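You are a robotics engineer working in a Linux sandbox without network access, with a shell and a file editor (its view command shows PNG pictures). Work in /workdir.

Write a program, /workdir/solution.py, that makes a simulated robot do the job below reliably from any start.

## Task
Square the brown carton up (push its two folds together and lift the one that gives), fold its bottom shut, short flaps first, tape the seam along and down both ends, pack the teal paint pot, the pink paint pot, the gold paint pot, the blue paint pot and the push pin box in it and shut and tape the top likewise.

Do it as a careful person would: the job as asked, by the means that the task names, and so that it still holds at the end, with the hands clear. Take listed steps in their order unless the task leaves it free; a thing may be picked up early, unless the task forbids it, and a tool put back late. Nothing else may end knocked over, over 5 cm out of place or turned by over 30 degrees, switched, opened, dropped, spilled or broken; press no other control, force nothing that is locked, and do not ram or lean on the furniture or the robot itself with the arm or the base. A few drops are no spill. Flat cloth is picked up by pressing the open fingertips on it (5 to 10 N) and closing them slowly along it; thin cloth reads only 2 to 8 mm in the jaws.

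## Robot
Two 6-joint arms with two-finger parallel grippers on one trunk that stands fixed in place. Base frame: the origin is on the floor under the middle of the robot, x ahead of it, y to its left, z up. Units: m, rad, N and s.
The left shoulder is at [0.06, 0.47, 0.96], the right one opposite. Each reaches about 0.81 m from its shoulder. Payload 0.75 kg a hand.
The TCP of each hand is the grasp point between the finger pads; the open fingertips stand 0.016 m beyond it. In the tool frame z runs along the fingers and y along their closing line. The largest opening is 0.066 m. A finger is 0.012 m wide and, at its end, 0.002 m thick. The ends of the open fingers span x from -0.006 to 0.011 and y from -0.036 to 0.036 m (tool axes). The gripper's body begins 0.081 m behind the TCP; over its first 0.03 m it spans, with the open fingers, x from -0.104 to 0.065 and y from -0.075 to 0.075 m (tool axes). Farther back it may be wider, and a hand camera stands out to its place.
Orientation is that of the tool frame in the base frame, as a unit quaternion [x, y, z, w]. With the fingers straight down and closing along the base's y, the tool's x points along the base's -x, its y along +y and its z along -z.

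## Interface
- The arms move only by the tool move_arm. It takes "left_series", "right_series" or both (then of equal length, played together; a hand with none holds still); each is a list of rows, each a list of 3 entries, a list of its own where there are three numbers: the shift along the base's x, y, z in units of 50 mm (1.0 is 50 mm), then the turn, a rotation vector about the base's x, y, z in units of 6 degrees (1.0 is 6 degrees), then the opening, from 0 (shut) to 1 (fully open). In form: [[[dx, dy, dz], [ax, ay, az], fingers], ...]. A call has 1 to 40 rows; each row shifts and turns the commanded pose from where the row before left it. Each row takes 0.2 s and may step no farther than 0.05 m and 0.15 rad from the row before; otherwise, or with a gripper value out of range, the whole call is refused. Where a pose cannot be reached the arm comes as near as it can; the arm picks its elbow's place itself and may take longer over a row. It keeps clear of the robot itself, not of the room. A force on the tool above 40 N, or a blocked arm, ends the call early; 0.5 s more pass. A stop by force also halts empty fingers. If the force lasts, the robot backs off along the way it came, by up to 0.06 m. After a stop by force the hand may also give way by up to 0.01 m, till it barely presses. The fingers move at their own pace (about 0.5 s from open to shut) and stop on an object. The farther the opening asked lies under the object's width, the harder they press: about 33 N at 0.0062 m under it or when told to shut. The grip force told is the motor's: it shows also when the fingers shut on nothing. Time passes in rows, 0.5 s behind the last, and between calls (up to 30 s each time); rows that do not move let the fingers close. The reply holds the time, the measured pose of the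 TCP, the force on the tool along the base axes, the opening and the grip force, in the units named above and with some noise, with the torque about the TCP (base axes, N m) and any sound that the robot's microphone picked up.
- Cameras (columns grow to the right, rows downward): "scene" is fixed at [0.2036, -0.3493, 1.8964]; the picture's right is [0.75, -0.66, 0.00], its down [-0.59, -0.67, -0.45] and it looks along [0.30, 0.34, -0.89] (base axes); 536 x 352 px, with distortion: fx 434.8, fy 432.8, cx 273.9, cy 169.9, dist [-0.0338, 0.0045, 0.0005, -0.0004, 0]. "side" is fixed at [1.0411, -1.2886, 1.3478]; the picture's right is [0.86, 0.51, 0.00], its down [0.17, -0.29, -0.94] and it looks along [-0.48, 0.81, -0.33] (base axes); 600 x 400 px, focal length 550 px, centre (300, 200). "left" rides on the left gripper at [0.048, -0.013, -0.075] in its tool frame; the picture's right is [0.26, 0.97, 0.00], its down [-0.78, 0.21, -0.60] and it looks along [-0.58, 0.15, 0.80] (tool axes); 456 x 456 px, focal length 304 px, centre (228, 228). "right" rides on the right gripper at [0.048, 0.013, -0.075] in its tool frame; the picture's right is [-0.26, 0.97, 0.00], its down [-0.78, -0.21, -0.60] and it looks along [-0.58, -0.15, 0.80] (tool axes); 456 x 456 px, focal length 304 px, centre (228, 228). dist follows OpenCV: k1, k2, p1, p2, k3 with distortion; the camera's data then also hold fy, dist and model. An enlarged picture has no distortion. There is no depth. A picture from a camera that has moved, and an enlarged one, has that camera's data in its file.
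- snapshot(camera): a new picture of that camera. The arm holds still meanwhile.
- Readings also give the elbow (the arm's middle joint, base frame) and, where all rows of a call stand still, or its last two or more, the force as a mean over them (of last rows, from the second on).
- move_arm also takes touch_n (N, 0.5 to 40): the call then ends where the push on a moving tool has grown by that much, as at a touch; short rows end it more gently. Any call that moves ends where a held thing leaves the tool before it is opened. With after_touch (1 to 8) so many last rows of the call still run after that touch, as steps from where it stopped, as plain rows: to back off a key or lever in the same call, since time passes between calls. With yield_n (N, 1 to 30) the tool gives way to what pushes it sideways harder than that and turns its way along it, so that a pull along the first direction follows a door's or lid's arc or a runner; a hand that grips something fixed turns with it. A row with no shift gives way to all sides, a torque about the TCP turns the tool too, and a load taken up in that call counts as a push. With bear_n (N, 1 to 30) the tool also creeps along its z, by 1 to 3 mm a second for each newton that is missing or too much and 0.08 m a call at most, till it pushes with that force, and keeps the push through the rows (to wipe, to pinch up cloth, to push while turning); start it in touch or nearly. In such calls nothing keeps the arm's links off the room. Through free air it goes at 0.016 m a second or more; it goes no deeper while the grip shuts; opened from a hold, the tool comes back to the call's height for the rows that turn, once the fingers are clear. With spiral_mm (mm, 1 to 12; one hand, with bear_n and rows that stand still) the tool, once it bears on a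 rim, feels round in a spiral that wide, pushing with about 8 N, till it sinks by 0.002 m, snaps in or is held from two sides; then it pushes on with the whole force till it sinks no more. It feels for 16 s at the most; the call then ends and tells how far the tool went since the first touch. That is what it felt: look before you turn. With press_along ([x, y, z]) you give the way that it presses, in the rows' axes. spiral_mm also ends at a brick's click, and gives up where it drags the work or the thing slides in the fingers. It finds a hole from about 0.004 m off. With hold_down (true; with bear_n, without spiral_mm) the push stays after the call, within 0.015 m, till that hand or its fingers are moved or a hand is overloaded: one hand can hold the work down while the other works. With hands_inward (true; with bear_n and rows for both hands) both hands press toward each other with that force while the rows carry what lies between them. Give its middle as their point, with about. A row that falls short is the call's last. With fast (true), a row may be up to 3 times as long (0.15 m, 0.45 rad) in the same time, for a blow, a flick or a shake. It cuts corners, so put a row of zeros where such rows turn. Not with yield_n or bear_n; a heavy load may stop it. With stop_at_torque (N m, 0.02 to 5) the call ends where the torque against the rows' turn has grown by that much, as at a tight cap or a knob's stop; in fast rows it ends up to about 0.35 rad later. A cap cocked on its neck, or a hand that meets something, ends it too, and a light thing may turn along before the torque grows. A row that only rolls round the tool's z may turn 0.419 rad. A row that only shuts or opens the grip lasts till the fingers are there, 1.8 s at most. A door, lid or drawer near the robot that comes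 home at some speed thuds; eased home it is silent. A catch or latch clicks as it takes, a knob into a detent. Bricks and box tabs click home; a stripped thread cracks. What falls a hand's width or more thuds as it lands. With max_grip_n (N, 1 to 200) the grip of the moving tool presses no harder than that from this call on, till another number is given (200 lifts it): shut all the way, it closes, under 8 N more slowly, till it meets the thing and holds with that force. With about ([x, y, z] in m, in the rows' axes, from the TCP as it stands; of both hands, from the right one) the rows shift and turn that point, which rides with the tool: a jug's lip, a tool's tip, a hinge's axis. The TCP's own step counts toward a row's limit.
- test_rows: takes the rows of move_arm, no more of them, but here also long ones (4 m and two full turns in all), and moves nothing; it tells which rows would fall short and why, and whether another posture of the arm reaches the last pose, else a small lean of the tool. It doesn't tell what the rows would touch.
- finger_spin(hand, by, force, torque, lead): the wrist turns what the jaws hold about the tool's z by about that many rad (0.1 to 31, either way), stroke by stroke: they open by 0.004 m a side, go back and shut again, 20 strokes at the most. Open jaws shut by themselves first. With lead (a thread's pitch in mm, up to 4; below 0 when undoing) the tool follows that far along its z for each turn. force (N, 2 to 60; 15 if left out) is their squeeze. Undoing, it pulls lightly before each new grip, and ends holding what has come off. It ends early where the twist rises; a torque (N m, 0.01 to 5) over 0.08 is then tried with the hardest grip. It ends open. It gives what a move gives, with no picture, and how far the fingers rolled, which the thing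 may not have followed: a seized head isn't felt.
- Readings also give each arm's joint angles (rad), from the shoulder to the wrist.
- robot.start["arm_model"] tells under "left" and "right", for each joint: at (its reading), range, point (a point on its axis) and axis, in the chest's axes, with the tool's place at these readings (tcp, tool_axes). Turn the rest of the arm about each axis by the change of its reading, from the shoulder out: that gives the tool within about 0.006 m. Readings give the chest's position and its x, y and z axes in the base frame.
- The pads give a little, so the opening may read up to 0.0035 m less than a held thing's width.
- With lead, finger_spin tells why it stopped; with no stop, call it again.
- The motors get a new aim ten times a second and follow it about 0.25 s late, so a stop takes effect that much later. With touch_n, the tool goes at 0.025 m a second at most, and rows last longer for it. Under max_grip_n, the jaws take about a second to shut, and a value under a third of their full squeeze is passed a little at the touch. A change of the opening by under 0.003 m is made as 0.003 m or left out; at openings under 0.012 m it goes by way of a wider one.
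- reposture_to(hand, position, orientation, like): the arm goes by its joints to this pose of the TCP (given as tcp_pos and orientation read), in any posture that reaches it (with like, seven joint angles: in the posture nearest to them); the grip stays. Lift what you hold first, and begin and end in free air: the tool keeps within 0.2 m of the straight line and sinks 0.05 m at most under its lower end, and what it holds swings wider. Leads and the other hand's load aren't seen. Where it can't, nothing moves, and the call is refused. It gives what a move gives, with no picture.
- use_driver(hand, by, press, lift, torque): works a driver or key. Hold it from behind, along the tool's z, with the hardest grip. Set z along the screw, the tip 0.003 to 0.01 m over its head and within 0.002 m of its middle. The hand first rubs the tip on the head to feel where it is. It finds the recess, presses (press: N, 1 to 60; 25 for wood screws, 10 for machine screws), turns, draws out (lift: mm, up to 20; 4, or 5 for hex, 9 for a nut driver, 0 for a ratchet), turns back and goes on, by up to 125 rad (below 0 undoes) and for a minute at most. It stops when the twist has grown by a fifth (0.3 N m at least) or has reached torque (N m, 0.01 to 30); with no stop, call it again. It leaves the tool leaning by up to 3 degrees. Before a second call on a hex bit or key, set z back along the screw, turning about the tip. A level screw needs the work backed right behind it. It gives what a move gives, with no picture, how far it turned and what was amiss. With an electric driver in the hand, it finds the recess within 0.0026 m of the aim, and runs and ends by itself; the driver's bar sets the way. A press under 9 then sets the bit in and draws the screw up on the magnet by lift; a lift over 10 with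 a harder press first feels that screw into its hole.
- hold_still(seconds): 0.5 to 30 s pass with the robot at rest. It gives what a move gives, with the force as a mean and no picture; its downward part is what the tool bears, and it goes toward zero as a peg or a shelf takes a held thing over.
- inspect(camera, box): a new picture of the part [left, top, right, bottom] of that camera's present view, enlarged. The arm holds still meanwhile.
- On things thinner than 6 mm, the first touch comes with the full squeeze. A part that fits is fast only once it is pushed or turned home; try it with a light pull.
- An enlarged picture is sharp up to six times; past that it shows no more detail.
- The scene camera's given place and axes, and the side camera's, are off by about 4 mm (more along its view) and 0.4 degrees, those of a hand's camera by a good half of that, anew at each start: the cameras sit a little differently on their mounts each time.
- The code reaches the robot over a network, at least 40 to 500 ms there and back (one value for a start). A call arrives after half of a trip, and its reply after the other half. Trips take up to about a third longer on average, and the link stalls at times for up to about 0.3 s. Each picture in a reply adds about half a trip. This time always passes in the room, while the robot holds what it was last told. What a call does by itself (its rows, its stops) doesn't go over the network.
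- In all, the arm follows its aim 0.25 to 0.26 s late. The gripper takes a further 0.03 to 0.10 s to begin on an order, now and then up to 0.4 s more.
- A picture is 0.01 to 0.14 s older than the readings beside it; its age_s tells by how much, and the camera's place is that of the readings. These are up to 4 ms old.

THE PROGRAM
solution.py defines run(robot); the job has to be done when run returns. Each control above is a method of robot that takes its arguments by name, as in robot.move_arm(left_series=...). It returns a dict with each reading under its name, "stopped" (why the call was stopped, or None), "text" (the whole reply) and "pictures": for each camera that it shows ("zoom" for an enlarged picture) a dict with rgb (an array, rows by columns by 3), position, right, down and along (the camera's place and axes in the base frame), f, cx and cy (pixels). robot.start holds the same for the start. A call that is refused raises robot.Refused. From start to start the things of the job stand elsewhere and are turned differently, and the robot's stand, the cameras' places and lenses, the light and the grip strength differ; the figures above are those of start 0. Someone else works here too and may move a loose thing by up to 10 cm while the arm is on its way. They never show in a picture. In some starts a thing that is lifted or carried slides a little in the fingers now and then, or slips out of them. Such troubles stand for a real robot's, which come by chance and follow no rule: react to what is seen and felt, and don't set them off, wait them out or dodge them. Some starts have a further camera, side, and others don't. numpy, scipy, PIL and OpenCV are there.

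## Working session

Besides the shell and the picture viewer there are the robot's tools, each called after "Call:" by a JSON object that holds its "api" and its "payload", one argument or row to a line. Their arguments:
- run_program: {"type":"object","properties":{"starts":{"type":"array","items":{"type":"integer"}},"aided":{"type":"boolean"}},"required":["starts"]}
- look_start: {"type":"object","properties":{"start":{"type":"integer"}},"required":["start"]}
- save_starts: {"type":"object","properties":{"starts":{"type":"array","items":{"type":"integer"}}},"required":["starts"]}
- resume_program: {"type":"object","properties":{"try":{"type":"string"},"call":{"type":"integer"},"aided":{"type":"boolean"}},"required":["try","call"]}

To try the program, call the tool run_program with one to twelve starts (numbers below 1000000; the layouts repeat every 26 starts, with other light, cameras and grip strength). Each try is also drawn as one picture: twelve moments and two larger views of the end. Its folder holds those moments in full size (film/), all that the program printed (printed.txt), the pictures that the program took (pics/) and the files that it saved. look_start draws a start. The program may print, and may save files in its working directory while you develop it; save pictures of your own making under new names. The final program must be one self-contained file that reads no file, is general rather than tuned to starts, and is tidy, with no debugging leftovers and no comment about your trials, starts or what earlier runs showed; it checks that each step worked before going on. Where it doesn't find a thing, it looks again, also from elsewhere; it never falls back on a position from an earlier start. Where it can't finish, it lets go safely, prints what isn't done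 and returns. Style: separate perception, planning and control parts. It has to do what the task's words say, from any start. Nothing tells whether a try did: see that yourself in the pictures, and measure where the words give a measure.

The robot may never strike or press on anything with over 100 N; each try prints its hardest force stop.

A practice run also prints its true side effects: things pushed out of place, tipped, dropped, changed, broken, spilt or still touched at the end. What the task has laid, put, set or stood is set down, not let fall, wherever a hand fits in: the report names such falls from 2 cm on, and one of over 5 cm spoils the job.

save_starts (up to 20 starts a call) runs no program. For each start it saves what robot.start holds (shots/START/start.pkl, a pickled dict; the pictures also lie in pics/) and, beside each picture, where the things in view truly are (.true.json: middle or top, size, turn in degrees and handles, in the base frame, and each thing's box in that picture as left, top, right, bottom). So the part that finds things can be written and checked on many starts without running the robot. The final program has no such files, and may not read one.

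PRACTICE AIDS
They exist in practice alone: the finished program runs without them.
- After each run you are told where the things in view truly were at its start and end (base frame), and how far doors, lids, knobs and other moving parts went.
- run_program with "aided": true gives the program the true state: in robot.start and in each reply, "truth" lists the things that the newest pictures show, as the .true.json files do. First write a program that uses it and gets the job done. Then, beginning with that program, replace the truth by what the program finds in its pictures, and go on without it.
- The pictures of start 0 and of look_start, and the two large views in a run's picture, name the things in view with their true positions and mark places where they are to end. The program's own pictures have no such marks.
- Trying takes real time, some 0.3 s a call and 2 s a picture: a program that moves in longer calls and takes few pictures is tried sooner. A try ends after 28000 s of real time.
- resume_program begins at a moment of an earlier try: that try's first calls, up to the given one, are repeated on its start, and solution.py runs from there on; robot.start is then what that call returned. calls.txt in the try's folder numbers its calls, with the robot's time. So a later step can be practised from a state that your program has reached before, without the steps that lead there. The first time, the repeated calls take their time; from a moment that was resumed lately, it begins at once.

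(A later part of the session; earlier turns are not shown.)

```bash
cd /workdir && ls && wc -l src/*.py && cat tools/b.sh && ls runs | tail -5
```

```text
__pycache__
dev
old
pics
runs
shots
solution.py
src
start0
tools
view
   280 src/a_geometry.py
   164 src/b_things.py
   192 src/c_vision.py
   162 src/d_finding.py
   220 src/e_planning.py
   380 src/f_steps.py
   251 src/g_control.py
   270 src/h_worker.py
   147 src/i_items.py
   628 src/j_job.py
    15 src/k_run.py
  2709 total
#!/bin/bash
# build a development version: b.sh trialfile
cd /workdir; cat src/*.py dev/harness.py dev/$1.py > solution.py; python3 -m py_compile solution.py && python3 -m pyflakes solution.py 2>/dev/null | grep -v redefinition; true
166_start167
166_start187
167_start187
168_start167
169_start184
```

```bash
cd /workdir && cat src/a_geometry.py src/b_things.py
```

```text
"""Squares a carton up, shuts and tapes its bottom, packs four paint pots and a pin box, and shuts and tapes its top.

Geometry and models of the things come first. Perception fits these models to the edges in pictures, planning finds
ways for the hands that are within reach and clear of what is known, and control follows those ways with the soft
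arms, checks each step and tries it again where it has not worked. Units are m, rad, N and s, in the base frame.
"""

import contextlib
import copy
import itertools
import math
from math import radians as rad

import cv2
import numpy as np
from scipy.spatial.transform import Rotation

# ======================================================================================
# Geometry
# ======================================================================================

EX, EY, UP = np.eye(3)
HANDS = ("left", "right")


class Trouble(Exception):
    """A step did not work, or cannot be done."""


class NoWay(Trouble):
    """No way was found for a hand."""


def vec(*numbers):
    return np.array(numbers, float)


def degrees(*span):
    return np.radians(np.arange(*span))


def unit(v):
    return np.asarray(v, float) / np.linalg.norm(v)


def level(v):
    """The horizontal part of a vector."""
    return vec(v[0], v[1], 0.0)


def heading(azimuth):
    return vec(math.cos(azimuth), math.sin(azimuth), 0)


def wrap(angle):
    return (angle + np.pi) % (2 * np.pi) - np.pi


def turn(rotvec):
    """Rotation matrix of a rotation vector."""
    return cv2.Rodrigues(np.asarray(rotvec, float))[0]


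def rotvec_of(matrix):
    return Rotation.from_matrix(matrix).as_rotvec()


def turn_about(axis, angles):
    """Rotation matrices about the x, y or z axis (0, 1, 2) for an array of angles."""
    angles = np.asarray(angles, float)
    i, j = (axis + 1) % 3, (axis + 2) % 3
    out = np.zeros(angles.shape + (3, 3))
    out[..., axis, axis] = 1
    out[..., i, i] = out[..., j, j] = np.cos(angles)
    out[..., j, i] = np.sin(angles)
    out[..., i, j] = -np.sin(angles)
    return out


def tool_axes(fingers, closing):
    """Tool orientation with the fingers along one way, closing as nearly as can be along another."""
    z = unit(fingers)
    y = unit(closing - z * (closing @ z))
    return np.column_stack([np.cross(y, z), y, z])


class Pose:
    """A position p and an orientation R. `a @ b` chains poses, `a(points)` maps points."""

    def __init__(self, p=(0, 0, 0), R=np.eye(3)):
        self.p, self.R = np.array(p, float), np.array(R, float)

    @staticmethod
    def on_level(x, y, z, yaw):
        return Pose((x, y, z), turn_about(2, yaw))

    @property
    def yaw(self):
        return math.atan2(self.R[1, 0], self.R[0, 0])

    def __matmul__(self, other):
        return Pose(self(other.p), self.R @ other.R)

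    def __call__(self, points):
        return np.asarray(points, float) @ self.R.T + self.p

    def inverse(self):
        return Pose(-self.R.T @ self.p, self.R.T)

    def shifted(self, by):
        return Pose(self.p + by, self.R)

    def turned(self, rotvec, about=None):
        about = self.p if about is None else about
        R = turn(rotvec)
        return Pose(about + R @ (self.p - about), R @ self.R)

    def gap_to(self, other):
        """The shift and the rotation vector that lead from this pose to the other, as six numbers."""
        return np.r_[other.p - self.p, rotvec_of(other.R @ self.R.T)]

    def moved(self, gap):
        return Pose(self.p + gap[:3], turn(gap[3:]) @ self.R)


class Box:
    """A cuboid, or the drum round its z axis: the pose of its middle, its half sizes and its colour's name."""

    def __init__(self, name, pose, half, colour=None, drum=False):
        self.name, self.pose, self.half, self.colour, self.drum = name, pose, np.array(half, float), colour, drum

    @staticmethod
    def between(name, frame, low, high, colour=None, drum=False):
        low, high = np.array(low, float), np.array(high, float)
        return Box(name, Pose(frame((low + high) / 2), frame.R), np.abs(high - low) / 2, colour, drum)


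class Boxes:
    """Many cuboids, for distances and lines of sight."""

    def __init__(self, boxes):
        self.list = list(boxes)
        self.p = np.array([b.pose.p for b in self.list]).reshape(-1, 3)
        self.R = np.array([b.pose.R for b in self.list]).reshape(-1, 3, 3)
        self.half = np.array([b.half for b in self.list]).reshape(-1, 3)
        self.drum = np.array([b.drum for b in self.list], bool)

    def local(self, points):
        """The points in each box's own frame: (..., boxes, 3)."""
        flat = points.reshape(-1, 3) @ self.R.transpose(1, 0, 2).reshape(3, -1)
        return flat.reshape(points.shape[:-1] + self.p.shape) - np.einsum("bi,bij->bj", self.p, self.R)

    def distance(self, points):
        """Signed distance from each point to each box: (..., boxes)."""
        over = np.abs(self.local(points))
        over[..., self.drum, 0] = np.hypot(over[..., self.drum, 0], over[..., self.drum, 1])
        over[..., self.drum, 1] = -1
        over -= self.half
        outside = np.maximum(over, 0)
        return np.sqrt(np.einsum("...i,...i", outside, outside)) + np.minimum(over.max(-1), 0)

    def pierced(self, eye, points):
        """Where each line from the eye through a point enters each box, as a share of the way (inf: nowhere)."""
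        start = self.local(eye)
        way = self.local(points) - start
        way[np.abs(way) < 1e-9] = 1e-9
        a, b = (-self.half - start) / way, (self.half - start) / way
        enter, leave = np.minimum(a, b), np.maximum(a, b)
        from_axis, flat = start[self.drum, :2], way[..., self.drum, :2]
        middle = -(from_axis * flat).sum(-1) / (flat ** 2).sum(-1)
        spare = self.half[self.drum, 0] ** 2 - ((from_axis + middle[..., None] * flat) ** 2).sum(-1)
        chord = np.sqrt(np.maximum(spare, 0) / (flat ** 2).sum(-1))
        enter[..., self.drum, :2], leave[..., self.drum, :2] = (middle - chord)[..., None], (middle + chord)[..., None]
        enter, leave = enter.max(-1), leave.min(-1)
        return np.where((enter < leave) & (leave > 0), enter, np.inf)


# ======================================================================================
# The robot's build
# ======================================================================================

SHOULDER = {"left": vec(0.06, 0.47, 0.96), "right": vec(0.06, -0.47, 0.96)}
UPPER_ARM, FOREARM, HAND_LENGTH = vec(0.06, 0, 0.30), 0.30, 0.20
JOINT_AXES = (2, 1, 1, 2, 1, 2)
SAFE_LOW, SAFE_HIGH = vec(-2.0, -1.5, 0.42, -3.0, 0.25, -3.02), vec(2.0, 1.19, 2.75, 3.0, 2.15, 3.02)
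FULL_OPENING = 0.066
FINGERTIP = 0.015
DECK = Box.between("deck", Pose(), (-0.35, -0.8, 0.75), (0.18, 0.8, 0.833))


def finger_balls(opening):
    """Balls (x, y, z, radius) in the tool frame that fill the two fingers."""
    balls = []
    for depth in (0.003, 0.012, 0.024, 0.038, 0.054, 0.070, 0.086):
        radius = min(max(0.002, 0.001 + 0.21 * depth), 0.015)
        across = min(0.006 + 0.34 * depth, 0.030) - radius
        for side, x in itertools.product((-1, 1), (-across, 0, across)):
            balls.append((x + 0.002, side * (opening / 2 + radius * 0.8), FINGERTIP - depth, radius))
    return np.array(balls)


FINGER_BALLS = len(finger_balls(0))
PALM_BALLS = np.array(
    [(x, y, -0.093, 0.016) for x in (-0.022, 0.016) for y in np.linspace(-0.062, 0.062, 6)]
    + [(0, 0, -0.128, 0.038), (0, 0, -0.165, 0.036), (0, 0, -0.2, 0.04), (0.048, 0, -0.087, 0.02)]
    + [(-0.088, y, z, 0.026) for y in (-0.007, 0.007) for z in (-0.114, -0.128)] + [(-0.05, 0, -0.14, 0.024)])
FOREARM_BALLS = np.array([(0, 0, 0.05 * (i + 1), r) for i, r in enumerate((0.05, 0.035, 0.035, 0.046, 0.048))])
UPPER_ARM_BALLS = np.array([(0, 0, z, 0.045) for z in (0.08, 0.15, 0.22, 0.29)] + [(0.06, 0, 0.3, 0.065)])
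NO_LOAD = np.zeros((0, 4))


def joint_margin(q):
    """How far the joints keep inside their range, and from the stretched arm and the straight wrist."""
    return np.minimum(q - SAFE_LOW, SAFE_HIGH - q).min(-1)


def attainable(q):
    """Whether the joints get there if need be, without the margins that are kept in planning."""
    return bool(np.all((q > SAFE_LOW - (0.035, 0.035, 0.035, 0.035, 0.17, 0.035)) & (q < SAFE_HIGH + 0.03)))


class Linkage:
    """One arm's geometry. `error` holds how far its joints' zeros (6), its shoulder (3) and its camera (6) are off."""

    DOUBT = np.r_[0.012, 0.008, 0.008, 0.04, 0.025, 0.04, [0.004] * 3, [0.0025] * 3, [0.004] * 3]

    def __init__(self, hand, error=np.zeros(15)):
        self.zero, self.shoulder, self.camera_error = error[:6], SHOULDER[hand] + error[6:9], error[9:]

    def chain(self, q):
        """For joint readings (..., 6): the orientation behind each joint, and the elbow, the wrist and the TCP."""
        q = q + self.zero
        frames = list(itertools.accumulate((turn_about(a, q[..., i]) for i, a in enumerate(JOINT_AXES)), np.matmul))
        elbow = self.shoulder + frames[1] @ UPPER_ARM
        wrist = elbow + frames[2][..., 2] * FOREARM
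        return frames, elbow, wrist, wrist + frames[5][..., 2] * HAND_LENGTH

    def pose(self, q):
        frames, _, _, tcp = self.chain(q)
        return Pose(tcp, frames[5])

    def joints(self, poses):
        """Joint readings (n, 6) for poses, elbow up and wrist bent the usual way; NaN where out of reach."""
        R = np.array([pose.R for pose in poses])
        x, y, z = (np.array([pose.p for pose in poses]) - R[..., 2] * HAND_LENGTH - self.shoulder).T
        upper, crank = math.hypot(UPPER_ARM[0], UPPER_ARM[2]), math.atan2(UPPER_ARM[0], UPPER_ARM[2])
        cosine = (x * x + y * y + z * z - upper ** 2 - FOREARM ** 2) / (2 * upper * FOREARM)
        bend = np.arccos(np.where(np.abs(cosine) <= 1, cosine, np.nan))
        waist = np.arctan2(y, x)
        lift = np.arctan2(np.hypot(x, y), z) - np.arctan2(FOREARM * np.sin(bend), upper + FOREARM * cosine)
        M = np.swapaxes(turn_about(2, waist) @ turn_about(1, lift + bend), -1, -2) @ R
        return wrap(np.column_stack([waist, lift - crank, bend + crank, np.arctan2(M[:, 1, 2], M[:, 0, 2]),
                                     np.arccos(np.clip(M[:, 2, 2], -1, 1)), np.arctan2(M[:, 2, 1], -M[:, 2, 0])]) - self.zero)

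    def track(self, poses):
        """Joint readings along a row of poses, or None where the arm cannot follow it in one sweep."""
        q = self.joints(poses)
        return q if joint_margin(q).min() >= 0 and np.abs(np.diff(q, axis=0)).max(initial=0) < 2.5 else None

    def balls(self, q, opening, load=NO_LOAD):
        """Middles (..., n, 3) and radii (n) of balls that fill the fingers, a load, the palm and the arm, in order."""
        frames, elbow, _, tcp = self.chain(q)
        parts = [(np.vstack([finger_balls(opening), load, PALM_BALLS]), frames[5], tcp),
                 (FOREARM_BALLS, frames[2], elbow), (UPPER_ARM_BALLS, frames[1], self.shoulder)]
        middles = [balls[:, :3] @ np.swapaxes(R, -1, -2) + origin[..., None, :] for balls, R, origin in parts]
        return np.concatenate(middles, -2), np.concatenate([balls[:, 3] for balls, _, _ in parts])

    def torques(self, q, force, place=None, joints=6):
        """The torques about the first so many joints of a force that acts at a place, or at the TCP."""
        frames, elbow, wrist, tcp = self.chain(q)
        levers = (tcp if place is None else place) - np.array([self.shoulder, self.shoulder, elbow, wrist, wrist, wrist])
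        axes = np.array([frame[:, axis] for frame, axis in zip(frames, JOINT_AXES)])
        return (axes * np.cross(levers, force)).sum(1) * (np.arange(6) < joints)

    def sag(self, q):
        """How far the soft joints give under the arm's own weight."""
        _, elbow, wrist, tcp = self.chain(q)
        weights = ((7.8, 0.7 * elbow + 0.3 * self.shoulder, 2), (7.2, 0.37 * elbow + 0.63 * wrist, 3),
                   (6.4, 0.55 * wrist + 0.45 * tcp, 5))
        return sum(self.torques(q, -UP * newtons, *where) for newtons, *where in weights) * (0, 0.0029, 0.0029, 0.017, 0.009, 0)


# ======================================================================================
# The things of the job
# ======================================================================================

USUAL_TABLE = 0.74                  # a first guess of the table's height
BOARD = 0.0034                      # thickness of the card
HALF_LENGTH, HALF_WIDTH = 0.105, 0.075
LONG_HINGE, SHORT_HINGE = 0.048, 0.044
FLAP, SLOT = 0.076, 0.003
WALLS = ("front", "right", "back", "left")
LONG_WALLS, SHORT_WALLS = ("front", "back"), ("left", "right")
BOTTOM, TOP = 1, -1

POTS = ("teal paint pot", "pink paint pot", "gold paint pot", "blue paint pot")
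PINS, GUN, LEAFLET, CARTON = "push pin box", "tape gun", "leaflet", "carton"
ITEMS = POTS + (PINS,)
GUN_MIDDLE, ROLLER, ROLLER_RADIUS = 0.029, vec(0.1415, -0.0505, 0), 0.012
LEAN = Pose(R=turn_about(1, 0.49))


def drum(x, y, radius, low, high, colour=None):
    return Box.between(None, Pose(), (x - radius, y - radius, low), (x + radius, y + radius, high), colour, True)


def cuboid(low, high, colour=None, frame=Pose()):
    return Box.between(None, frame, low, high, colour)


SHAPES = {name: [drum(0, 0, 0.0255, 0.027, 0.0395, name.split()[0]), drum(0, 0, 0.024, 0, 0.027)] for name in POTS}
SHAPES[PINS] = [cuboid((-0.025, -0.0375, 0), (0.025, 0.0375, 0.034), "purple")]
SHAPES[GUN] = [cuboid((-0.1515, -0.030, -0.016), (-0.0226, -0.008, 0.016), "red"),
               cuboid((-0.04, -0.028, -0.025), (-0.023, -0.01, -0.016), "red"),
               drum(0.0373, 0.0102, 0.0525, -0.024, 0.024, "tape"), drum(0.0373, 0.0102, 0.034, 0.0238, 0.0252, "hub"),
               cuboid((0.02, -0.0003, -0.024), (0.102, 0.0003, 0.024), "tape", Pose.on_level(0.0839, 0.0344, 0, rad(-62.5))),
               drum(*ROLLER[:2], ROLLER_RADIUS, -0.024, 0.024, "tape"), cuboid((0.134, -0.05, -0.025), (0.152, -0.037, 0.0255)),
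               cuboid((-0.04, -0.042, -GUN_MIDDLE), (0.14, 0.005, -0.025))]
PRYING = np.radians((12, -9.5, -2))     # how a push on the roller of the tipped gun may turn it in the fingers, in its own axes
GUN_MARKS = {"red": np.array(list(itertools.product(np.linspace(-0.148, -0.026, 10), (-0.028, -0.01), (-0.014, 0.014)))),
             "tape": np.array([heading(angle) * 0.05 + (0.0373, 0.0102, z)
                               for angle in degrees(0, 360, 20) for z in (-0.022, 0.022)])}
SHAPES[LEAFLET] = [cuboid((0, -0.21, 0), (0.002, 0.21, 0.1), "print", LEAN),
                   cuboid((0, -0.21, 0.1), (0.002, 0.21, 0.304), None, LEAN),
                   cuboid((0.004, -0.21, 0), (0.06, 0.21, 0.25), None, LEAN), cuboid((0.1, -0.21, 0), (0.193, 0.21, 0.17))]


def fits_in(name, opening):
    """Whether a gripper's opening is that at which it holds a thing."""
    return 0.016 < opening < 0.04 if name == GUN else 0.042 < opening < 0.056


class Thing:
    """A loose thing of one of the known shapes."""

    def __init__(self, name, pose):
        self.name, self.pose = name, pose

    def changed(self, pose):
        return Thing(self.name, pose)

    def slid(self, x, y, angle):
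        return self.changed(self.pose.moved(vec(x, y, 0, 0, 0, angle)))

    def is_near(self, pose, distance, angle):
        gap = self.pose.gap_to(pose)
        return np.linalg.norm(gap[:2]) < distance and abs(gap[5]) < angle

    def slips(self, shift, angle):
        """The ways, as rows of six numbers, in which its pose may be off if it has slid and turned on the table."""
        return np.diag([shift, shift, 0, 0, 0, angle])[[0, 1] if self.name in POTS else [0, 1, 5]]

    def slips_in(self, tool, shift, swivel, rock=0.03):
        """The like for a thing between the fingers, which swivels about their closing line and rocks across it."""
        shifts = [np.r_[axis * by, 0, 0, 0] for axis, by in zip(tool.R.T, (shift, shift / 2, shift))]
        return np.array(shifts + [np.r_[np.cross(axis, self.pose.p - tool.p), axis] * by
                                  for axis, by in zip(tool.R.T, (rock, swivel, rock))])

    def boxes(self):
        return [Box(self.name, self.pose @ part.pose, part.half, part.colour, part.drum) for part in SHAPES[self.name]]


class Carton(Thing):
    """Four walls and eight flaps. Its frame lies in its middle, x along the long walls, z from top to bottom.

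    `corner` is the angle between the front and the left wall; a flap's angle is 0 in line with its wall
    and a right angle when shut. Flaps are named (wall, end), the end being BOTTOM or TOP.
    """

    def __init__(self, pose, corner, flaps=None):
        super().__init__(CARTON, pose)
        self.corner = corner
        self.flaps = dict(flaps or {(wall, end): 0.0 for wall in WALLS for end in (-1, 1)})

    def changed(self, pose=None, corner=None, flaps=None):
        """Lying, it keeps its front wall on the table when its corner changes."""
        pose, corner = pose or self.pose, self.corner if corner is None else corner
        if abs(pose.R[2, 2]) < 0.5:
            pose = pose @ Pose((heading(corner) - heading(self.corner)) * HALF_WIDTH)
        return Carton(pose, corner, {**self.flaps, **(flaps or {})})

    @property
    def upper_end(self):
        return BOTTOM if self.pose.R[2, 2] > 0 else TOP

    @property
    def floor(self):
        """A level frame on the inner bottom flaps of the upright carton."""
        return Pose.on_level(*self.pose((0, 0, SHORT_HINGE - BOARD / 2)), self.pose.yaw)

    def holds(self, thing):
        return np.all(np.abs(self.pose.inverse()(thing.pose.p)[:2]) < (HALF_LENGTH - 0.01, HALF_WIDTH - 0.01))

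    def wall_frame(self, wall):
        """In the middle of a wall's inner face: x along it, y inward, z toward the bottom."""
        slant = heading(self.corner)
        middle, yaw = {"front": (-slant * HALF_WIDTH, 0), "right": (EX * HALF_LENGTH, self.corner),
                       "back": (slant * HALF_WIDTH, np.pi), "left": (-EX * HALF_LENGTH, self.corner + np.pi)}[wall]
        return self.pose @ Pose.on_level(*middle, yaw)

    def flap_frame(self, wall, end, angle=None):
        """In the middle of a flap's hinge: x along the hinge, y toward its inner face, `end` * z along the flap."""
        angle = self.flaps[wall, end] if angle is None else angle
        hinge = LONG_HINGE if wall in LONG_WALLS else SHORT_HINGE
        return self.wall_frame(wall) @ Pose((0, -BOARD / 2, end * hinge), turn_about(0, -end * angle))

    def boxes(self):
        out = []
        for wall in WALLS:
            half, hinge = (HALF_LENGTH, LONG_HINGE) if wall in LONG_WALLS else (HALF_WIDTH, SHORT_HINGE)
            out.append(Box.between(wall, self.wall_frame(wall), (-half, -BOARD, -hinge), (half, 0, hinge), "card"))
            for end in (-1, 1):
                out.append(Box.between((wall, end), self.flap_frame(wall, end), (SLOT - half, -BOARD / 2, 0),
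                                       (half - SLOT, BOARD / 2, end * FLAP), "card"))
        return out


def sprung_back(angle):
    """The angle that a crease keeps after it was bent so far."""
    return math.copysign(0.65 * max(abs(angle) - rad(11), 0), angle)


def flat_carton(x, y, yaw, table, corner=rad(2)):
    """The carton lying on its front wall, whose middle is at x, y; yaw is the way from its left to its right fold."""
    front = Pose.on_level(x, y, table + BOARD, yaw) @ Pose(R=turn_about(0, np.pi / 2))
    return Carton(front @ Pose(heading(corner) * HALF_WIDTH), corner)


def as_delivered(name, table):
    """A thing in the state in which it awaits the robot, put at the origin."""
    if name == CARTON:
        return flat_carton(0, 0, rad(-90), table)
    return Thing(name, Pose((0, 0, table + GUN_MIDDLE * (name == GUN))))


def standing_carton(x, y, yaw, table, corner=np.pi / 2):
    """The carton standing bottom up on its open top flaps."""
    return Carton(Pose.on_level(x, y, table + LONG_HINGE + FLAP, yaw), corner)


def upright_carton(x, y, yaw, table):
    """The carton standing on its shut bottom."""
    pose = Pose.on_level(x, y, table + LONG_HINGE + BOARD / 2, yaw) @ Pose(R=turn_about(0, np.pi))
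    return Carton(pose, np.pi / 2, {(wall, end): np.pi / 2 * (end == BOTTOM) for wall in WALLS for end in (BOTTOM, TOP)})
```

```bash
cd /workdir && cat src/c_vision.py src/d_finding.py
```

```text
# ======================================================================================
# Perception: pictures, and fitting models to their edges
# ======================================================================================

TABLE_RGB = vec(0.505, 0.563, 0.636)
DARK = 0.13                         # darker pixels tell nothing
COLOURS = {  # hue, how far it may stray, least and most saturation, least brightness
    "card": (33, 14, 0.24, 0.85, 0.10), "tape": (29, 12, 0.53, 1.0, 0.15), "red": (2, 12, 0.40, 1.0, 0.18),
    "hub": (3, 12, 0.42, 1.0, 0.18), "teal": (183, 16, 0.45, 1.0, 0.25), "pink": (330, 20, 0.33, 1.0, 0.30),
    "gold": (47, 13, 0.50, 1.0, 0.35), "blue": (214, 14, 0.47, 1.0, 0.25), "purple": (275, 38, 0.14, 1.0, 0.12),
    "table": (213, 25, 0.11, 0.42, 0.15), "print": (35, 30, 0.0, 0.9, 0.15), "paper": (0, 200, -1, 0.11, 0.3)}


def likeness(rgb, colour):
    """How much pixels (RGB, 0 to 1) look like a named colour, from 0 to 1."""
    hue, stray, palest, deepest, darkest = COLOURS[colour]
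    hsv = cv2.cvtColor(np.float32(rgb).reshape(-1, 1, 3), cv2.COLOR_RGB2HSV).reshape(rgb.shape)
    off = np.abs((hsv[..., 0] - hue + 180) % 360 - 180)
    margins = ((stray - off) / 6, (hsv[..., 1] - palest) / 0.08, (deepest - hsv[..., 1]) / 0.08 + (deepest == 1),
               (hsv[..., 2] - darkest) / 0.05)
    like = np.clip(np.minimum.reduce(margins) + 0.5, 0, 1)
    return np.maximum(like, likeness(rgb, "paper")) if colour == "print" else like


class View:
    """A picture with its camera (x right, y down, z ahead), and the balls of the robot that hide parts of it.

    `wobble` tells how far the camera may be turned from the pose that is given.
    """

    def __init__(self, picture, pose, hiding=(np.zeros((0, 3)), np.zeros(0)), gain=1.0, wobble=0.0):
        self.rgb = cv2.GaussianBlur(np.float32(picture["rgb"] / 255 * gain), (0, 0), 0.8)
        self.pose, self.hiding, self.wobble = pose, hiding, wobble
        self.focal, self.centre = picture["f"], vec(picture["cx"], picture["cy"]) - 0.5
        self.size = vec(*self.rgb.shape[1::-1])

    def project(self, points, pose=None):
        """Pixel places and depths."""
        local = (pose or self.pose).inverse()(points)
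        return self.centre + self.focal * local[..., :2] / np.maximum(local[..., 2:], 1e-4), local[..., 2]

    def rays(self, pixels, pose=None):
        flat = (np.asarray(pixels, float) - self.centre) / self.focal
        return np.concatenate([flat, np.ones_like(flat[..., :1])], -1) @ (pose or self.pose).R.T

    def colours_at(self, pixels):
        grid = np.float32(pixels).reshape(-1, pixels.shape[-2], 2)
        return cv2.remap(self.rgb, grid, None, cv2.INTER_LINEAR).reshape(pixels.shape[:-1] + (3,))

    def shows(self, points, pose=None, border=3):
        """Which points lie in the picture and are not hidden by the robot."""
        pixels, depth = self.project(points, pose)
        seen = (depth > 0.02) & np.all((pixels > border) & (pixels < self.size - 1 - border), -1)
        way, balls = self.rays(pixels) * depth[..., None], self.hiding[0] - self.pose.p
        length = np.linalg.norm(way, axis=-1, keepdims=True)
        along = (way / length) @ balls.T
        aside = (balls ** 2).sum(-1) - along ** 2
        return seen & ~np.any((along > 0) & (along < length) & (aside < self.hiding[1] ** 2), -1)


def prism_edges(corners):
    """The edges of a prism of half height 1 over a polygon: their ends and the normals of the faces beside them."""
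    following = np.roll(corners, -1, 0)
    sides = np.c_[following[:, 1] - corners[:, 1], corners[:, 0] - following[:, 0], np.zeros(len(corners))]
    edges = []
    for a, b, side, before in zip(corners, following, sides, np.roll(sides, 1, 0)):
        edges += [((*a, z), (*b, z), side, UP * z) for z in (-1, 1)] + [((*a, -1), (*a, 1), side, before)]
    return np.array(edges, float).transpose(1, 0, 2)


CUBOID_EDGES = prism_edges(np.array([(1, 1), (-1, 1), (-1, -1), (1, -1)]))
DRUM_EDGES = prism_edges(np.array([(math.cos(a), math.sin(a)) for a in np.arange(32) * np.pi / 16]))


class Outline:
    """Points on the visible outlines of coloured boxes, each with the way out of its box in the picture.

    An `inner` point has its own colour on both sides; a `thin` one lies on card that is seen edge-on and may not show.
    """

    def __init__(self, view, camera, boxes, spacing=9.0):
        found = [self.of_box(view, camera, box, spacing) + (i,) for i, box in enumerate(boxes.list) if box.colour]
        local, along = (np.vstack([f[k] for f in found]) for k in (0, 1))
        index = np.concatenate([np.full(len(f[0]), f[2]) for f in found])
        points = np.einsum("nij,nj->ni", boxes.R[index], local) + boxes.p[index]
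        outward = np.cross(along, points - camera.p)
        outward *= np.sign(np.einsum("ni,ni->n", outward, points - boxes.p[index]))[:, None]
        normal = (outward @ camera.R)[:, :2]
        normal /= np.linalg.norm(normal, axis=1, keepdims=True) + 1e-12
        pixels, depth = view.project(points, camera)
        hidden = boxes.pierced(camera.p, points)
        hidden[np.arange(len(index)), index] = np.inf
        keep = view.shows(points, camera) & ((1 - hidden.min(1)) * depth < 0.001)
        beyond, within = (boxes.pierced(camera.p, camera.p + view.rays(pixels + by * normal, camera) * depth[:, None])
                          for by in (2.5, -3))
        behind, step = beyond.argmin(1), (beyond.min(1) - 1) * depth
        colours = np.array([box.colour or "" for box in boxes.list])
        inner = np.isfinite(step) & (colours[behind] == colours[index])
        faces = np.einsum("bij,bj->bi", boxes.R, np.eye(3)[boxes.half.argmin(1)])
        flush = np.abs(np.einsum("ni,ni->n", faces[behind], faces[index])) > 0.9
        keep &= ~(inner & flush & (step < 0.012))
        keep &= view.colours_at(pixels + 3 * normal).max(-1) > DARK
        self.thin = ((colours[index] == "card") & (np.isinf(within.min(1)) | (colours[within.argmin(1)] != "card")))[keep]
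        self.local, self.index, self.normal, self.inner = local[keep], index[keep], normal[keep], inner[keep]
        self.pixels, self.depth, self.colour = pixels[keep], depth[keep], colours[index[keep]]

    @staticmethod
    def of_box(view, camera, box, spacing):
        a, b, one, other = DRUM_EDGES if box.drum else CUBOID_EDGES
        eye = box.pose.inverse()(camera.p) / box.half
        rim = (((eye - a) * one).sum(1) > 0) != (((eye - a) * other).sum(1) > 0)
        a, b = a[rim] * box.half, b[rim] * box.half
        step = max(spacing * np.linalg.norm(box.pose.p - camera.p) / view.focal, 0.003)
        counts = np.maximum(np.round(np.linalg.norm(b - a, axis=1) / step).astype(int), int(box.drum))
        edge = np.repeat(np.arange(len(a)), counts)
        share = (np.arange(len(edge)) - np.repeat(np.cumsum(counts) - counts, counts) + 0.5) / counts[edge]
        return a[edge] + (b - a)[edge] * share[:, None], (b - a)[edge] @ box.pose.R.T

    def points(self, boxes):
        return np.einsum("nij,nj->ni", boxes.R[self.index], self.local) + boxes.p[self.index]

    def search(self, view, reach):
        """The likeliest edge within `reach` pixels of each point: how far outward it lies, and how clear it is."""
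        offsets = np.arange(-math.ceil(reach.max()) - 4, math.ceil(reach.max()) + 5)
        along = self.normal[:, ::-1] * (-1, 1)
        line = self.pixels[:, None] + offsets[:, None] * self.normal[:, None]
        profile = sum(view.colours_at(line + k * along[:, None]) for k in (-2, 0, 2)) / 3
        like = np.zeros(profile.shape[:2])
        for colour in set(self.colour):
            like[self.colour == colour] = likeness(profile[self.colour == colour], colour)
        change = np.linalg.norm(profile[:, 2:] - profile[:, :-2], axis=-1)[:, 2:-2]
        inside, outside = like[:, :-6], like[:, 6:]
        brightness = profile.max(-1)
        fits = np.where(self.inner[:, None], inside * outside, inside * (1 - outside) * (brightness[:, 6:] > DARK))
        clear = fits * np.minimum(change / (0.25 * brightness[:, 3:-3] + 0.02), 1 + change)
        offsets = offsets[3:-3]
        inside_picture = np.all((line[:, 3:-3] > 3) & (line[:, 3:-3] < view.size - 4), -1)
        peak = (change[:, 1:-1] >= change[:, :-2]) & (change[:, 1:-1] > change[:, 2:]) & inside_picture[:, 1:-1]
        near = np.exp(-(offsets[1:-1] / reach[:, None]) ** 2) * (np.abs(offsets[1:-1]) <= reach[:, None])
        score = peak * clear[:, 1:-1] * near
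        rows, best = np.arange(len(score)), score.argmax(1) + 1
        low, top, high = (change[rows, best + k] for k in (-1, 0, 1))
        shift = np.clip(0.5 * (high - low) / (2 * top - low - high + 1e-9), -0.5, 0.5)
        return offsets[best] + shift, np.minimum(clear[rows, best], 1) * (score.max(1) > 0.05)


class Fit:
    """The numbers of a model that make its outline lie on the edges in some views.

    `model(x)` gives the boxes and the pose of each view's camera; `spread` tells how far each number may be off.
    """

    def __init__(self, views, model, guess, spread, rounds=7):
        guess, spread = np.array(guess, float), np.array(spread, float)
        self.x, doubt = guess.copy(), np.diag(spread ** 2)
        for _ in range(rounds):
            slopes, offsets, clear, widths, grain, inner, thin = self.measure(views, model, spread, doubt)
            step = np.zeros(len(guess))
            for narrowing in (1.0, 0.6, 0.35, 0.2, 0.12, 0.0):
                scale = np.maximum(widths * narrowing, 0.8 * grain)
                weight = clear * np.where(inner, 0.3, 1) / (1 + ((offsets - slopes @ step) / scale) ** 2) ** 2 / scale ** 2
                self.knowledge = slopes.T @ (slopes * weight[:, None]) / 6
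                step = np.linalg.solve(self.knowledge + np.diag(spread ** -2.0),
                                       slopes.T @ (weight * offsets) / 6 + (guess - self.x) / spread ** 2)
            self.x += step
            self.doubt = np.linalg.inv(self.knowledge + np.diag(spread ** -2.0))
            doubt = doubt * 0.3 + self.doubt
        close = (np.abs(offsets - slopes @ step) < 2 * grain) & (clear > 0.15)
        counted = close | ~thin
        self.matched, self.seen = int(close.sum()), int(counted.sum())
        self.share = float((close & ~inner).sum() / max((counted & ~inner).sum(), 1))

    def merit(self, penalty=0.4):
        """How many points lie on edges, less a penalty for each that does not."""
        return self.matched - penalty * (self.seen - self.matched)

    def measure(self, views, model, spread, doubt):
        boxes, cameras = model(self.x)
        nudged = [model(self.x + nudge) for nudge in np.diag(spread * 1e-3)]
        columns = [(np.zeros((0, len(spread))), *np.zeros((4, 0)), *np.zeros((2, 0), bool))]
        for k, view in enumerate(views):
            outline = Outline(view, cameras[k], boxes)
            if not len(outline.index):
                continue
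            moved = np.array([view.project(outline.points(b), c[k])[0] - outline.pixels for b, c in nudged])
            slopes = np.einsum("pni,ni->np", moved, outline.normal) / (spread * 1e-3)
            grain = np.clip(0.001 * view.focal / outline.depth, 1, 8)
            widths = np.clip(np.sqrt(np.einsum("np,pq,nq->n", slopes, doubt, slopes)), 1.5 * grain, 35)
            columns.append((slopes, *outline.search(view, 2 * widths + 1), widths, grain, outline.inner, outline.thin))
        return (np.concatenate(column) for column in zip(*columns))


# ======================================================================================
# Perception: finding and measuring things
# ======================================================================================

def level_grid(low, high, z, cell):
    x, y = np.meshgrid(*(np.arange(a, b + cell / 2, cell) for a, b in zip(low, high)), indexing="ij")
    return np.stack([x, y, np.full_like(x, z)], -1)


def white_balance(view):
    """The gains that give the table top its true colour in a camera's pictures, if this one shows enough of it."""
    points = level_grid((0.3, -0.5), (0.7, 0.5), USUAL_TABLE, 0.01)
    rgb = view.colours_at(view.project(points)[0])
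    hue, saturation, brightness = np.moveaxis(cv2.cvtColor(rgb, cv2.COLOR_RGB2HSV), -1, 0)
    bluish = view.shows(points) & (np.abs(hue - 210) < 40) & (saturation > 0.04) & (saturation < 0.55) & (brightness > 0.25)
    return TABLE_RGB / np.median(rgb[bluish], 0) if bluish.sum() > 60 else None


def best_match(view, thing, middle, reach, angles):
    """The thing, slid to within reach (x, y) of a middle and turned by one of the angles, that best matches a picture.

    Also gives how well the poorest of its colours matches, from 0 to 1.
    """
    thing = thing.slid(*(middle - thing.pose.p[:2]), 0)
    boxes = Boxes(thing.boxes())
    z = np.mean([box.pose.p[2] + np.abs(box.pose.R[2]) @ box.half / 2 for box in boxes.list if box.colour])
    size = (np.linalg.norm(boxes.p - thing.pose.p, axis=1) + np.linalg.norm(boxes.half, axis=1)).max()
    cell = max(0.003, size / 45)
    edge = cell * math.ceil(size / cell + 6)
    patch, field = (level_grid(middle - half, middle + half, z, cell) for half in (edge, edge + reach))
    rgb = view.colours_at(view.project(field)[0])
    likes = {colour: likeness(rgb, colour) for colour in {box.colour for box in boxes.list} - {None}}
    trials = []
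    for angle in angles:
        boxes = Boxes(thing.slid(0, 0, angle).boxes())
        hits = boxes.pierced(view.pose.p, patch)
        anything = np.isfinite(hits.min(-1))
        matches = []
        for colour, like in likes.items():
            inside = anything & np.array([box.colour == colour for box in boxes.list])[hits.argmin(-1)]
            rim = (cv2.dilate(np.uint8(inside), np.ones((9, 9), np.uint8)) > 0) & ~anything
            stencil = np.float32(inside / max(inside.sum(), 1) - rim / max(rim.sum(), 1))
            matches.append(cv2.matchTemplate(like, stencil, cv2.TM_CCORR))
        total = sum(matches)
        at = np.unravel_index(total.argmax(), total.shape)
        trials.append((total[at], thing.slid(*(cell * vec(*at) - reach), angle), min(float(match[at]) for match in matches)))
    return max(trials, key=lambda trial: trial[0])[1:]


def locate(view, thing, middle, reach, angles):
    """Like best_match; the search is repeated close by, as a thing's look depends on its place."""
    thing, _ = best_match(view, thing, vec(*middle), vec(*reach), angles)
    thing, _ = best_match(view, thing, thing.pose.p[:2], vec(0.06, 0.06), vec(*angles) - angles[len(angles) // 2])
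    return best_match(view, thing, thing.pose.p[:2], vec(0.02, 0.02), (0, -0.04, 0.04)[:len(angles)])


def measure(views, thing, around, slips, corner=0.0, flaps=None):
    """Fits a thing to pictures. The last three tell how far its pose, its corner and some of its flaps may be off.

    Gives the thing and its Fit. The boxes `around` may hide parts of it.
    """
    flaps = flaps or {}
    plain = [Box(box.name, box.pose, box.half, None, box.drum) for box in around]
    parts = [np.ones(len(slips)), [corner] * (corner > 0), list(flaps.values())]
    parts += [[view.wobble] * 3 * (view.wobble > 0) for view in views]

    def varied(x):
        shares, bend, folds, *turns = np.split(x, np.cumsum([len(part) for part in parts])[:-1])
        pose = thing.pose.moved(shares @ slips)
        cameras = [view.pose.turned(by) if len(by) else view.pose for view, by in zip(views, turns)]
        if thing.name != CARTON:
            return thing.changed(pose), cameras
        return thing.changed(pose, thing.corner + bend.sum(),
                             {flap: thing.flaps[flap] + by for flap, by in zip(flaps, folds)}), cameras

    def model(x):
        moved, cameras = varied(x)
        return Boxes(moved.boxes() + plain), cameras

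    spread = np.concatenate(parts)
    fit = Fit(views, model, np.zeros(len(spread)), spread)
    return varied(fit.x)[0], fit


def best_fit(results):
    return max(results, key=lambda result: result[1].merit())


def measure_held(views, gun, tool, around):
    """Fits the gun in a hand to views from outside.

    It may have rolled, swivelled or rocked in the fingers, so the fit also starts from some such turns
    that put its parts on their colours.
    """
    doubts = np.array([gun.pose.R[:, 0] * 0.15, tool.R[:, 1] * 0.15, gun.pose.R[:, 2] * 0.05])
    shares = np.array(list(itertools.product(*(np.linspace(-2.3, 2.3, count) for count in (11, 21, 11)))))
    turns, scores = shares @ doubts, -0.004 * (shares ** 2).sum(1)
    for view, (colour, marks) in itertools.product(views, GUN_MARKS.items()):
        points = tool.p + (gun.pose(marks) - tool.p) @ Rotation.from_rotvec(-turns).as_matrix()
        scores += likeness(view.colours_at(view.project(points)[0]), colour).mean(1)

    def fitted(guess):
        return measure(views, guess, around, guess.slips_in(tool, 0.005, 0.08, 0.09))

    def merit(result):
        return result[1].merit() - 1.5 * (np.linalg.solve(doubts.T, gun.pose.gap_to(result[0].pose)[3:]) ** 2).sum()

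    results = [fitted(gun)]
    for _ in range(8):
        likeliest = turns[scores.argmax()]
        results.append(fitted(gun.changed(gun.pose.turned(likeliest, tool.p))))
        scores[np.linalg.norm(turns - likeliest, axis=1) < 0.12] = -np.inf
    for _ in range(2):
        results.append(fitted(max(results, key=merit)[0]))
    return max(results, key=merit)


def measure_pried(view, gun, tool, around, shares):
    """Fits the tipped gun to a view from above, which tells little of its height. It may be pried by one of some shares."""
    turns = np.vstack([PRYING / 4, np.diag([0.04, 0.07, 0.02])]) @ gun.pose.R.T
    slips = np.block([[np.eye(3) * 0.004, np.zeros((3, 3))], [np.cross(turns, gun.pose.p - tool.p), turns]])
    guesses = [gun.changed(gun.pose.turned(gun.pose.R @ PRYING * share, tool.p)) for share in shares]
    return best_fit(measure([view], guess, around, slips) for guess in guesses)


def bare_table(view, spots):
    """Which of some spots have table top all round them."""
    points = spots[:, None] + level_grid((-0.04, -0.04), (0.04, 0.04), 0, 0.01).reshape(-1, 3)
    like = likeness(view.colours_at(view.project(points)[0]), "table")
    return (like * view.shows(points)).mean(1) > 0.75


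def tape_shown(view, points, across):
    """Which of some points on the carton have tape on both sides: it is redder than the card farther out, or gleams."""
    row = points[:, None] + np.outer(np.add.outer((-0.01, 0.01, -0.045, 0.045), (-0.004, 0, 0.004)), across)
    rgb = view.colours_at(view.project(row)[0]).reshape(-1, 4, 3, 3).mean(2)
    redness, brightness = rgb[..., 0] - rgb[..., 1], rgb.max(-1)
    redder = redness[:, :2] > redness[:, 2:].mean(1, keepdims=True) * 1.25
    gleams = brightness[:, :2] > brightness[:, 2:].max(1, keepdims=True) * 1.15
    return view.shows(row).all(1) & (redder | gleams).all(1)


def calibrate(carton, table, scene, shots):
    """Fits the flat carton, the table's height and the errors of the scene camera and of both arms to pictures.

    Each shot is a hand's view with that hand, its joint readings and the camera's pose in the tool frame.
    """
    front = carton.wall_frame("front")

    def parts(x):
        return flat_carton(*x[:4]), x[3], x[4:10], {"left": Linkage("left", x[10:25]), "right": Linkage("right", x[25:40])}

    def model(x):
        flat, _, scene_error, linkages = parts(x)
        cameras = [linkages[hand].pose(q) @ mount.moved(linkages[hand].camera_error) for _, hand, q, mount in shots]
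        return Boxes(flat.boxes()), [scene.pose.moved(scene_error)] + cameras

    fit = Fit([scene] + [shot[0] for shot in shots], model, np.r_[front.p[:2], front.yaw, table, np.zeros(36)],
              np.r_[0.012, 0.012, 0.03, 0.01, [0.004] * 3, [0.007] * 3, Linkage.DOUBT, Linkage.DOUBT], rounds=11)
    return parts(fit.x), fit
```

```bash
cd /workdir && cat src/e_planning.py
```

```text
# ======================================================================================
# Planning: where an arm may go
# ======================================================================================

def between(start, end, step=0.02, step_angle=0.1):
    """Poses on the straight way from one pose (left out) to another."""
    gap = start.gap_to(end)
    count = max(1, math.ceil(max(np.linalg.norm(gap[:3]) / step, np.linalg.norm(gap[3:]) / step_angle) - 1e-6))
    return [start.moved(gap * (i + 1) / count) for i in range(count)]


def through(poses, step=0.02, step_angle=0.1):
    """Poses on the straight ways through a row of poses."""
    return [poses[0]] + [p for a, b in zip(poses, poses[1:]) for p in between(a, b, step, step_angle)]


def ball_gap(one, other):
    """The least distance between two sets of balls (middles, radii); the middles may have leading axes."""
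    squares = ((one[0] ** 2).sum(-1)[..., :, None] + (other[0] ** 2).sum(-1)[..., None, :]
               - 2 * one[0] @ np.swapaxes(other[0], -1, -2))
    return (np.sqrt(np.maximum(squares, 0)) - one[1][:, None] - other[1]).min((-1, -2))


class World:
    """What is known of the table and the things on it."""

    def __init__(self):
        self.table, self.things, self.packed = USUAL_TABLE, {}, set()

    def __getitem__(self, name):
        return self.things[name]

    def put(self, thing):
        """Notes where a thing is. What is packed goes along with the carton."""
        for name in self.packed if thing.name == CARTON else ():
            self.things[name] = self[name].changed(thing.pose @ self[CARTON].pose.inverse() @ self[name].pose)
        self.things[thing.name] = thing
        return thing

    def boxes(self, *without):
        table = Box.between("table", Pose(), (0.1, -1, self.table - 0.2), (1.2, 1, self.table))
        return [DECK, table] + [box for name, thing in self.things.items() if name not in without
                                for box in thing.boxes() if box.name not in without]


class Room:
    """What one arm, with its opening and its load, has to keep clear of.

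    The fingers and the load may meet the boxes whose names are in `touching`.
    """

    def __init__(self, linkage, opening, boxes, other_arm=None, load=NO_LOAD, touching=()):
        self.linkage, self.opening, self.load, self.other_arm = linkage, opening, load, other_arm
        self.boxes = Boxes(boxes)
        self.touched = np.array([box.name in touching for box in self.boxes.list], bool)

    def carrying(self, load):
        room = copy.copy(self)
        room.load = load
        return room

    def balls(self, q):
        return self.linkage.balls(q, self.opening, self.load)

    def clearance(self, q):
        """The least gap at each set of joint readings."""
        middles, radii = self.balls(q)
        gaps = self.boxes.distance(middles) - radii[:, None]
        gaps[..., :FINGER_BALLS + len(self.load), self.touched] = np.inf
        least = gaps.min((-1, -2))
        hand, upper = FINGER_BALLS + len(self.load) + len(PALM_BALLS), len(UPPER_ARM_BALLS)
        least = np.minimum(least, ball_gap((middles[..., :hand, :], radii[:hand]), (middles[..., -upper:, :], radii[-upper:])))
        if self.other_arm is not None:
            least = np.minimum(least, ball_gap((middles, radii), self.other_arm) - 0.005)
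        return least


class Route:
    """A search for a clear way between two sets of joint angles."""

    WEIGHT = vec(1.0, 1.0, 0.8, 0.45, 0.45, 0.3)

    def __init__(self, room, start, goal, margin=0.035):
        self.room, self.start, self.goal, self.margin = room, start, goal, margin
        self.ends = [(q, float(room.clearance(q)) - 0.002) for q in (start, goal)]
        self.random = np.random.default_rng(0)

    @staticmethod
    def span(a, b):
        return np.linalg.norm((a - b) * Route.WEIGHT, axis=-1)

    def is_clear(self, a, b):
        """Near the two ends less than the full margin will do, as they may lie close to things."""
        q = np.linspace(a, b, int(self.span(a, b) / 0.035) + 2)
        needed = np.minimum.reduce([np.full(len(q), self.margin)] + [gap + 0.06 * self.span(q, end) for end, gap in self.ends])
        return all(np.all(self.room.clearance(q[k::3]) >= needed[k::3]) for k in range(min(3, len(q))))

    def find(self):
        if self.is_clear(self.start, self.goal):
            return [self.start, self.goal]
        trees = [[(self.start, None)], [(self.goal, None)]]
        low = np.maximum(np.minimum(self.start, self.goal) - 0.7, SAFE_LOW)
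        high = np.minimum(np.maximum(self.start, self.goal) + 0.7, SAFE_HIGH)
        for attempt in range(1500):
            growing, waiting = trees[attempt % 2], trees[1 - attempt % 2]
            if not self.grow(growing, self.random.uniform(low, high), self.random.uniform(0.08, 0.5)):
                continue
            if self.grow(waiting, growing[-1][0], np.inf):
                return self.shortened(self.branch(trees[0])[::-1] + self.branch(trees[1])[1:])
        raise Trouble("no clear way for the arm")

    def grow(self, tree, toward, longest):
        spans = self.span(np.array([q for q, _ in tree]), toward)
        near = int(spans.argmin())
        q = tree[near][0] + (toward - tree[near][0]) * min(1, longest / max(spans[near], 1e-9))
        clear = self.is_clear(tree[near][0], q)
        if clear:
            tree.append((q, near))
        return clear

    @staticmethod
    def branch(tree):
        out, at = [], len(tree) - 1
        while at is not None:
            out.append(tree[at][0])
            at = tree[at][1]
        return out

    def shortened(self, way):
        for _ in range(2):
            way = [way[0]] + [q for a, b in zip(way, way[1:]) for q in np.linspace(a, b, 4)[1:]]
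            short, at = [way[0]], 0
            while at < len(way) - 1:
                at = next((k for k in range(len(way) - 1, at + 1, -1) if self.is_clear(way[at], way[k])), at + 1)
                short.append(way[at])
            way = short[::-1]
        return way


AS_GIVEN = (Pose(),)
EITHER_ROLL = (Pose(-EX * 0.003), Pose(EX * 0.003, turn_about(2, np.pi)))    # the fingertips lie a little off the TCP


def ranked_ways(room, ways, start, least, rolls, count):
    """Of some ways (cost, poses), those that the arm can follow with most room at least cost: (score, poses), best first.

    Each is tried with each roll of the tool; one that begins near the joint readings `start` is preferred.
    """
    ranked = []
    for (cost, poses), roll in itertools.product(sorted(ways, key=lambda way: way[0]), rolls):
        bar = ranked[-1][0] if len(ranked) == count else -np.inf
        if 2 - cost <= bar:
            break
        way = [pose @ roll for pose in poses]
        q = room.linkage.track(way)
        if q is not None:
            q = room.linkage.track(through(way, 0.025, 0.2))
        if q is None:
            continue
        score = min(joint_margin(q).min() / 0.25, 1) - cost - (0 if start is None else 0.15 * min(Route.span(start, q[0]), 1))
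        gap = -np.inf
        if score + min(room.clearance(q[-1:])[0] / 0.02, 1) > bar:
            gap = room.clearance(q).min()
        if gap >= least:
            ranked = sorted(ranked + [(score + min(gap / 0.02, 1), way)], key=lambda entry: -entry[0])[:count]
    return ranked


def best_way(room, ways, start, least=0.003, rolls=EITHER_ROLL):
    return next((way for _, way in ranked_ways(room, ways, start, least, rolls, 1)), None)


def best_pair(rooms, ways, starts, least=0.003, rolls=EITHER_ROLL):
    """Like best_way, for two arms that follow their ways together and have to keep apart."""
    options = [[(score, way, room.balls(room.linkage.joints(way))) for score, way in ranked_ways(room, own, start, least, rolls, 64)]
               for room, own, start in zip(rooms, ways, starts)]
    best, top = None, -np.inf
    for one, other in itertools.product(*options):
        gap = ball_gap(one[2], other[2]).min() if one[0] + other[0] + 1 > top else -np.inf
        if gap > 0.012 and one[0] + other[0] + min(gap / 0.03, 1) > top:
            best, top = (one[1], other[1]), one[0] + other[0] + min(gap / 0.03, 1)
    return best


def filling(boxes):
    """Balls (x, y, z, radius) that fill boxes."""
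    balls = []
    for box in boxes:
        radius = np.clip(box.half.min(), 0.008, 0.014)
        inset = np.maximum(box.half - radius, 0)
        points = np.array(list(itertools.product(*(np.linspace(-h, h, math.ceil(h / radius * 0.9) + 1) for h in inset))))
        if box.drum:
            points[:, :2] /= np.maximum(np.linalg.norm(points[:, :2], axis=1, keepdims=True) / inset[0], 1)
        balls += [(*point, radius) for point in box.pose(points)]
    return np.array(balls)


def viewpoints(room, mount, point, distance, count, lean=0.55, axis=-UP, seed=0):
    """Joint readings, drawn at random, at which a hand's camera has a point well in view."""
    random = np.random.default_rng(seed)
    poses = []
    for _ in range(count):
        aside = random.normal(size=3)
        along = unit(axis + (aside - axis * (aside @ axis)) * lean)
        camera = Pose(point - along * distance * random.uniform(0.88, 1.12),
                      tool_axes(along, random.normal(size=3)) @ turn((-0.33, 0, 0)))
        poses.append(camera @ mount.inverse())
    q = room.linkage.joints(poses)
    q = q[joint_margin(q) > 0.08]
    return q[room.clearance(q) > 0.04] if len(q) else q


def spread_out(q, count, start):
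    """So many of the joint readings, as unlike each other as can be, in a short order from the start."""
    chosen = [q[np.abs(q[:, 3]).argmax()]]
    while len(chosen) < count:
        chosen.append(q[np.min([np.linalg.norm((q - c) * (2, 1, 1, 1, 1, 0.4), axis=1) for c in chosen], 0).argmax()])
    return min(itertools.permutations(chosen), key=lambda order: np.abs(np.diff([start, *order], axis=0)).max(1).sum())
```

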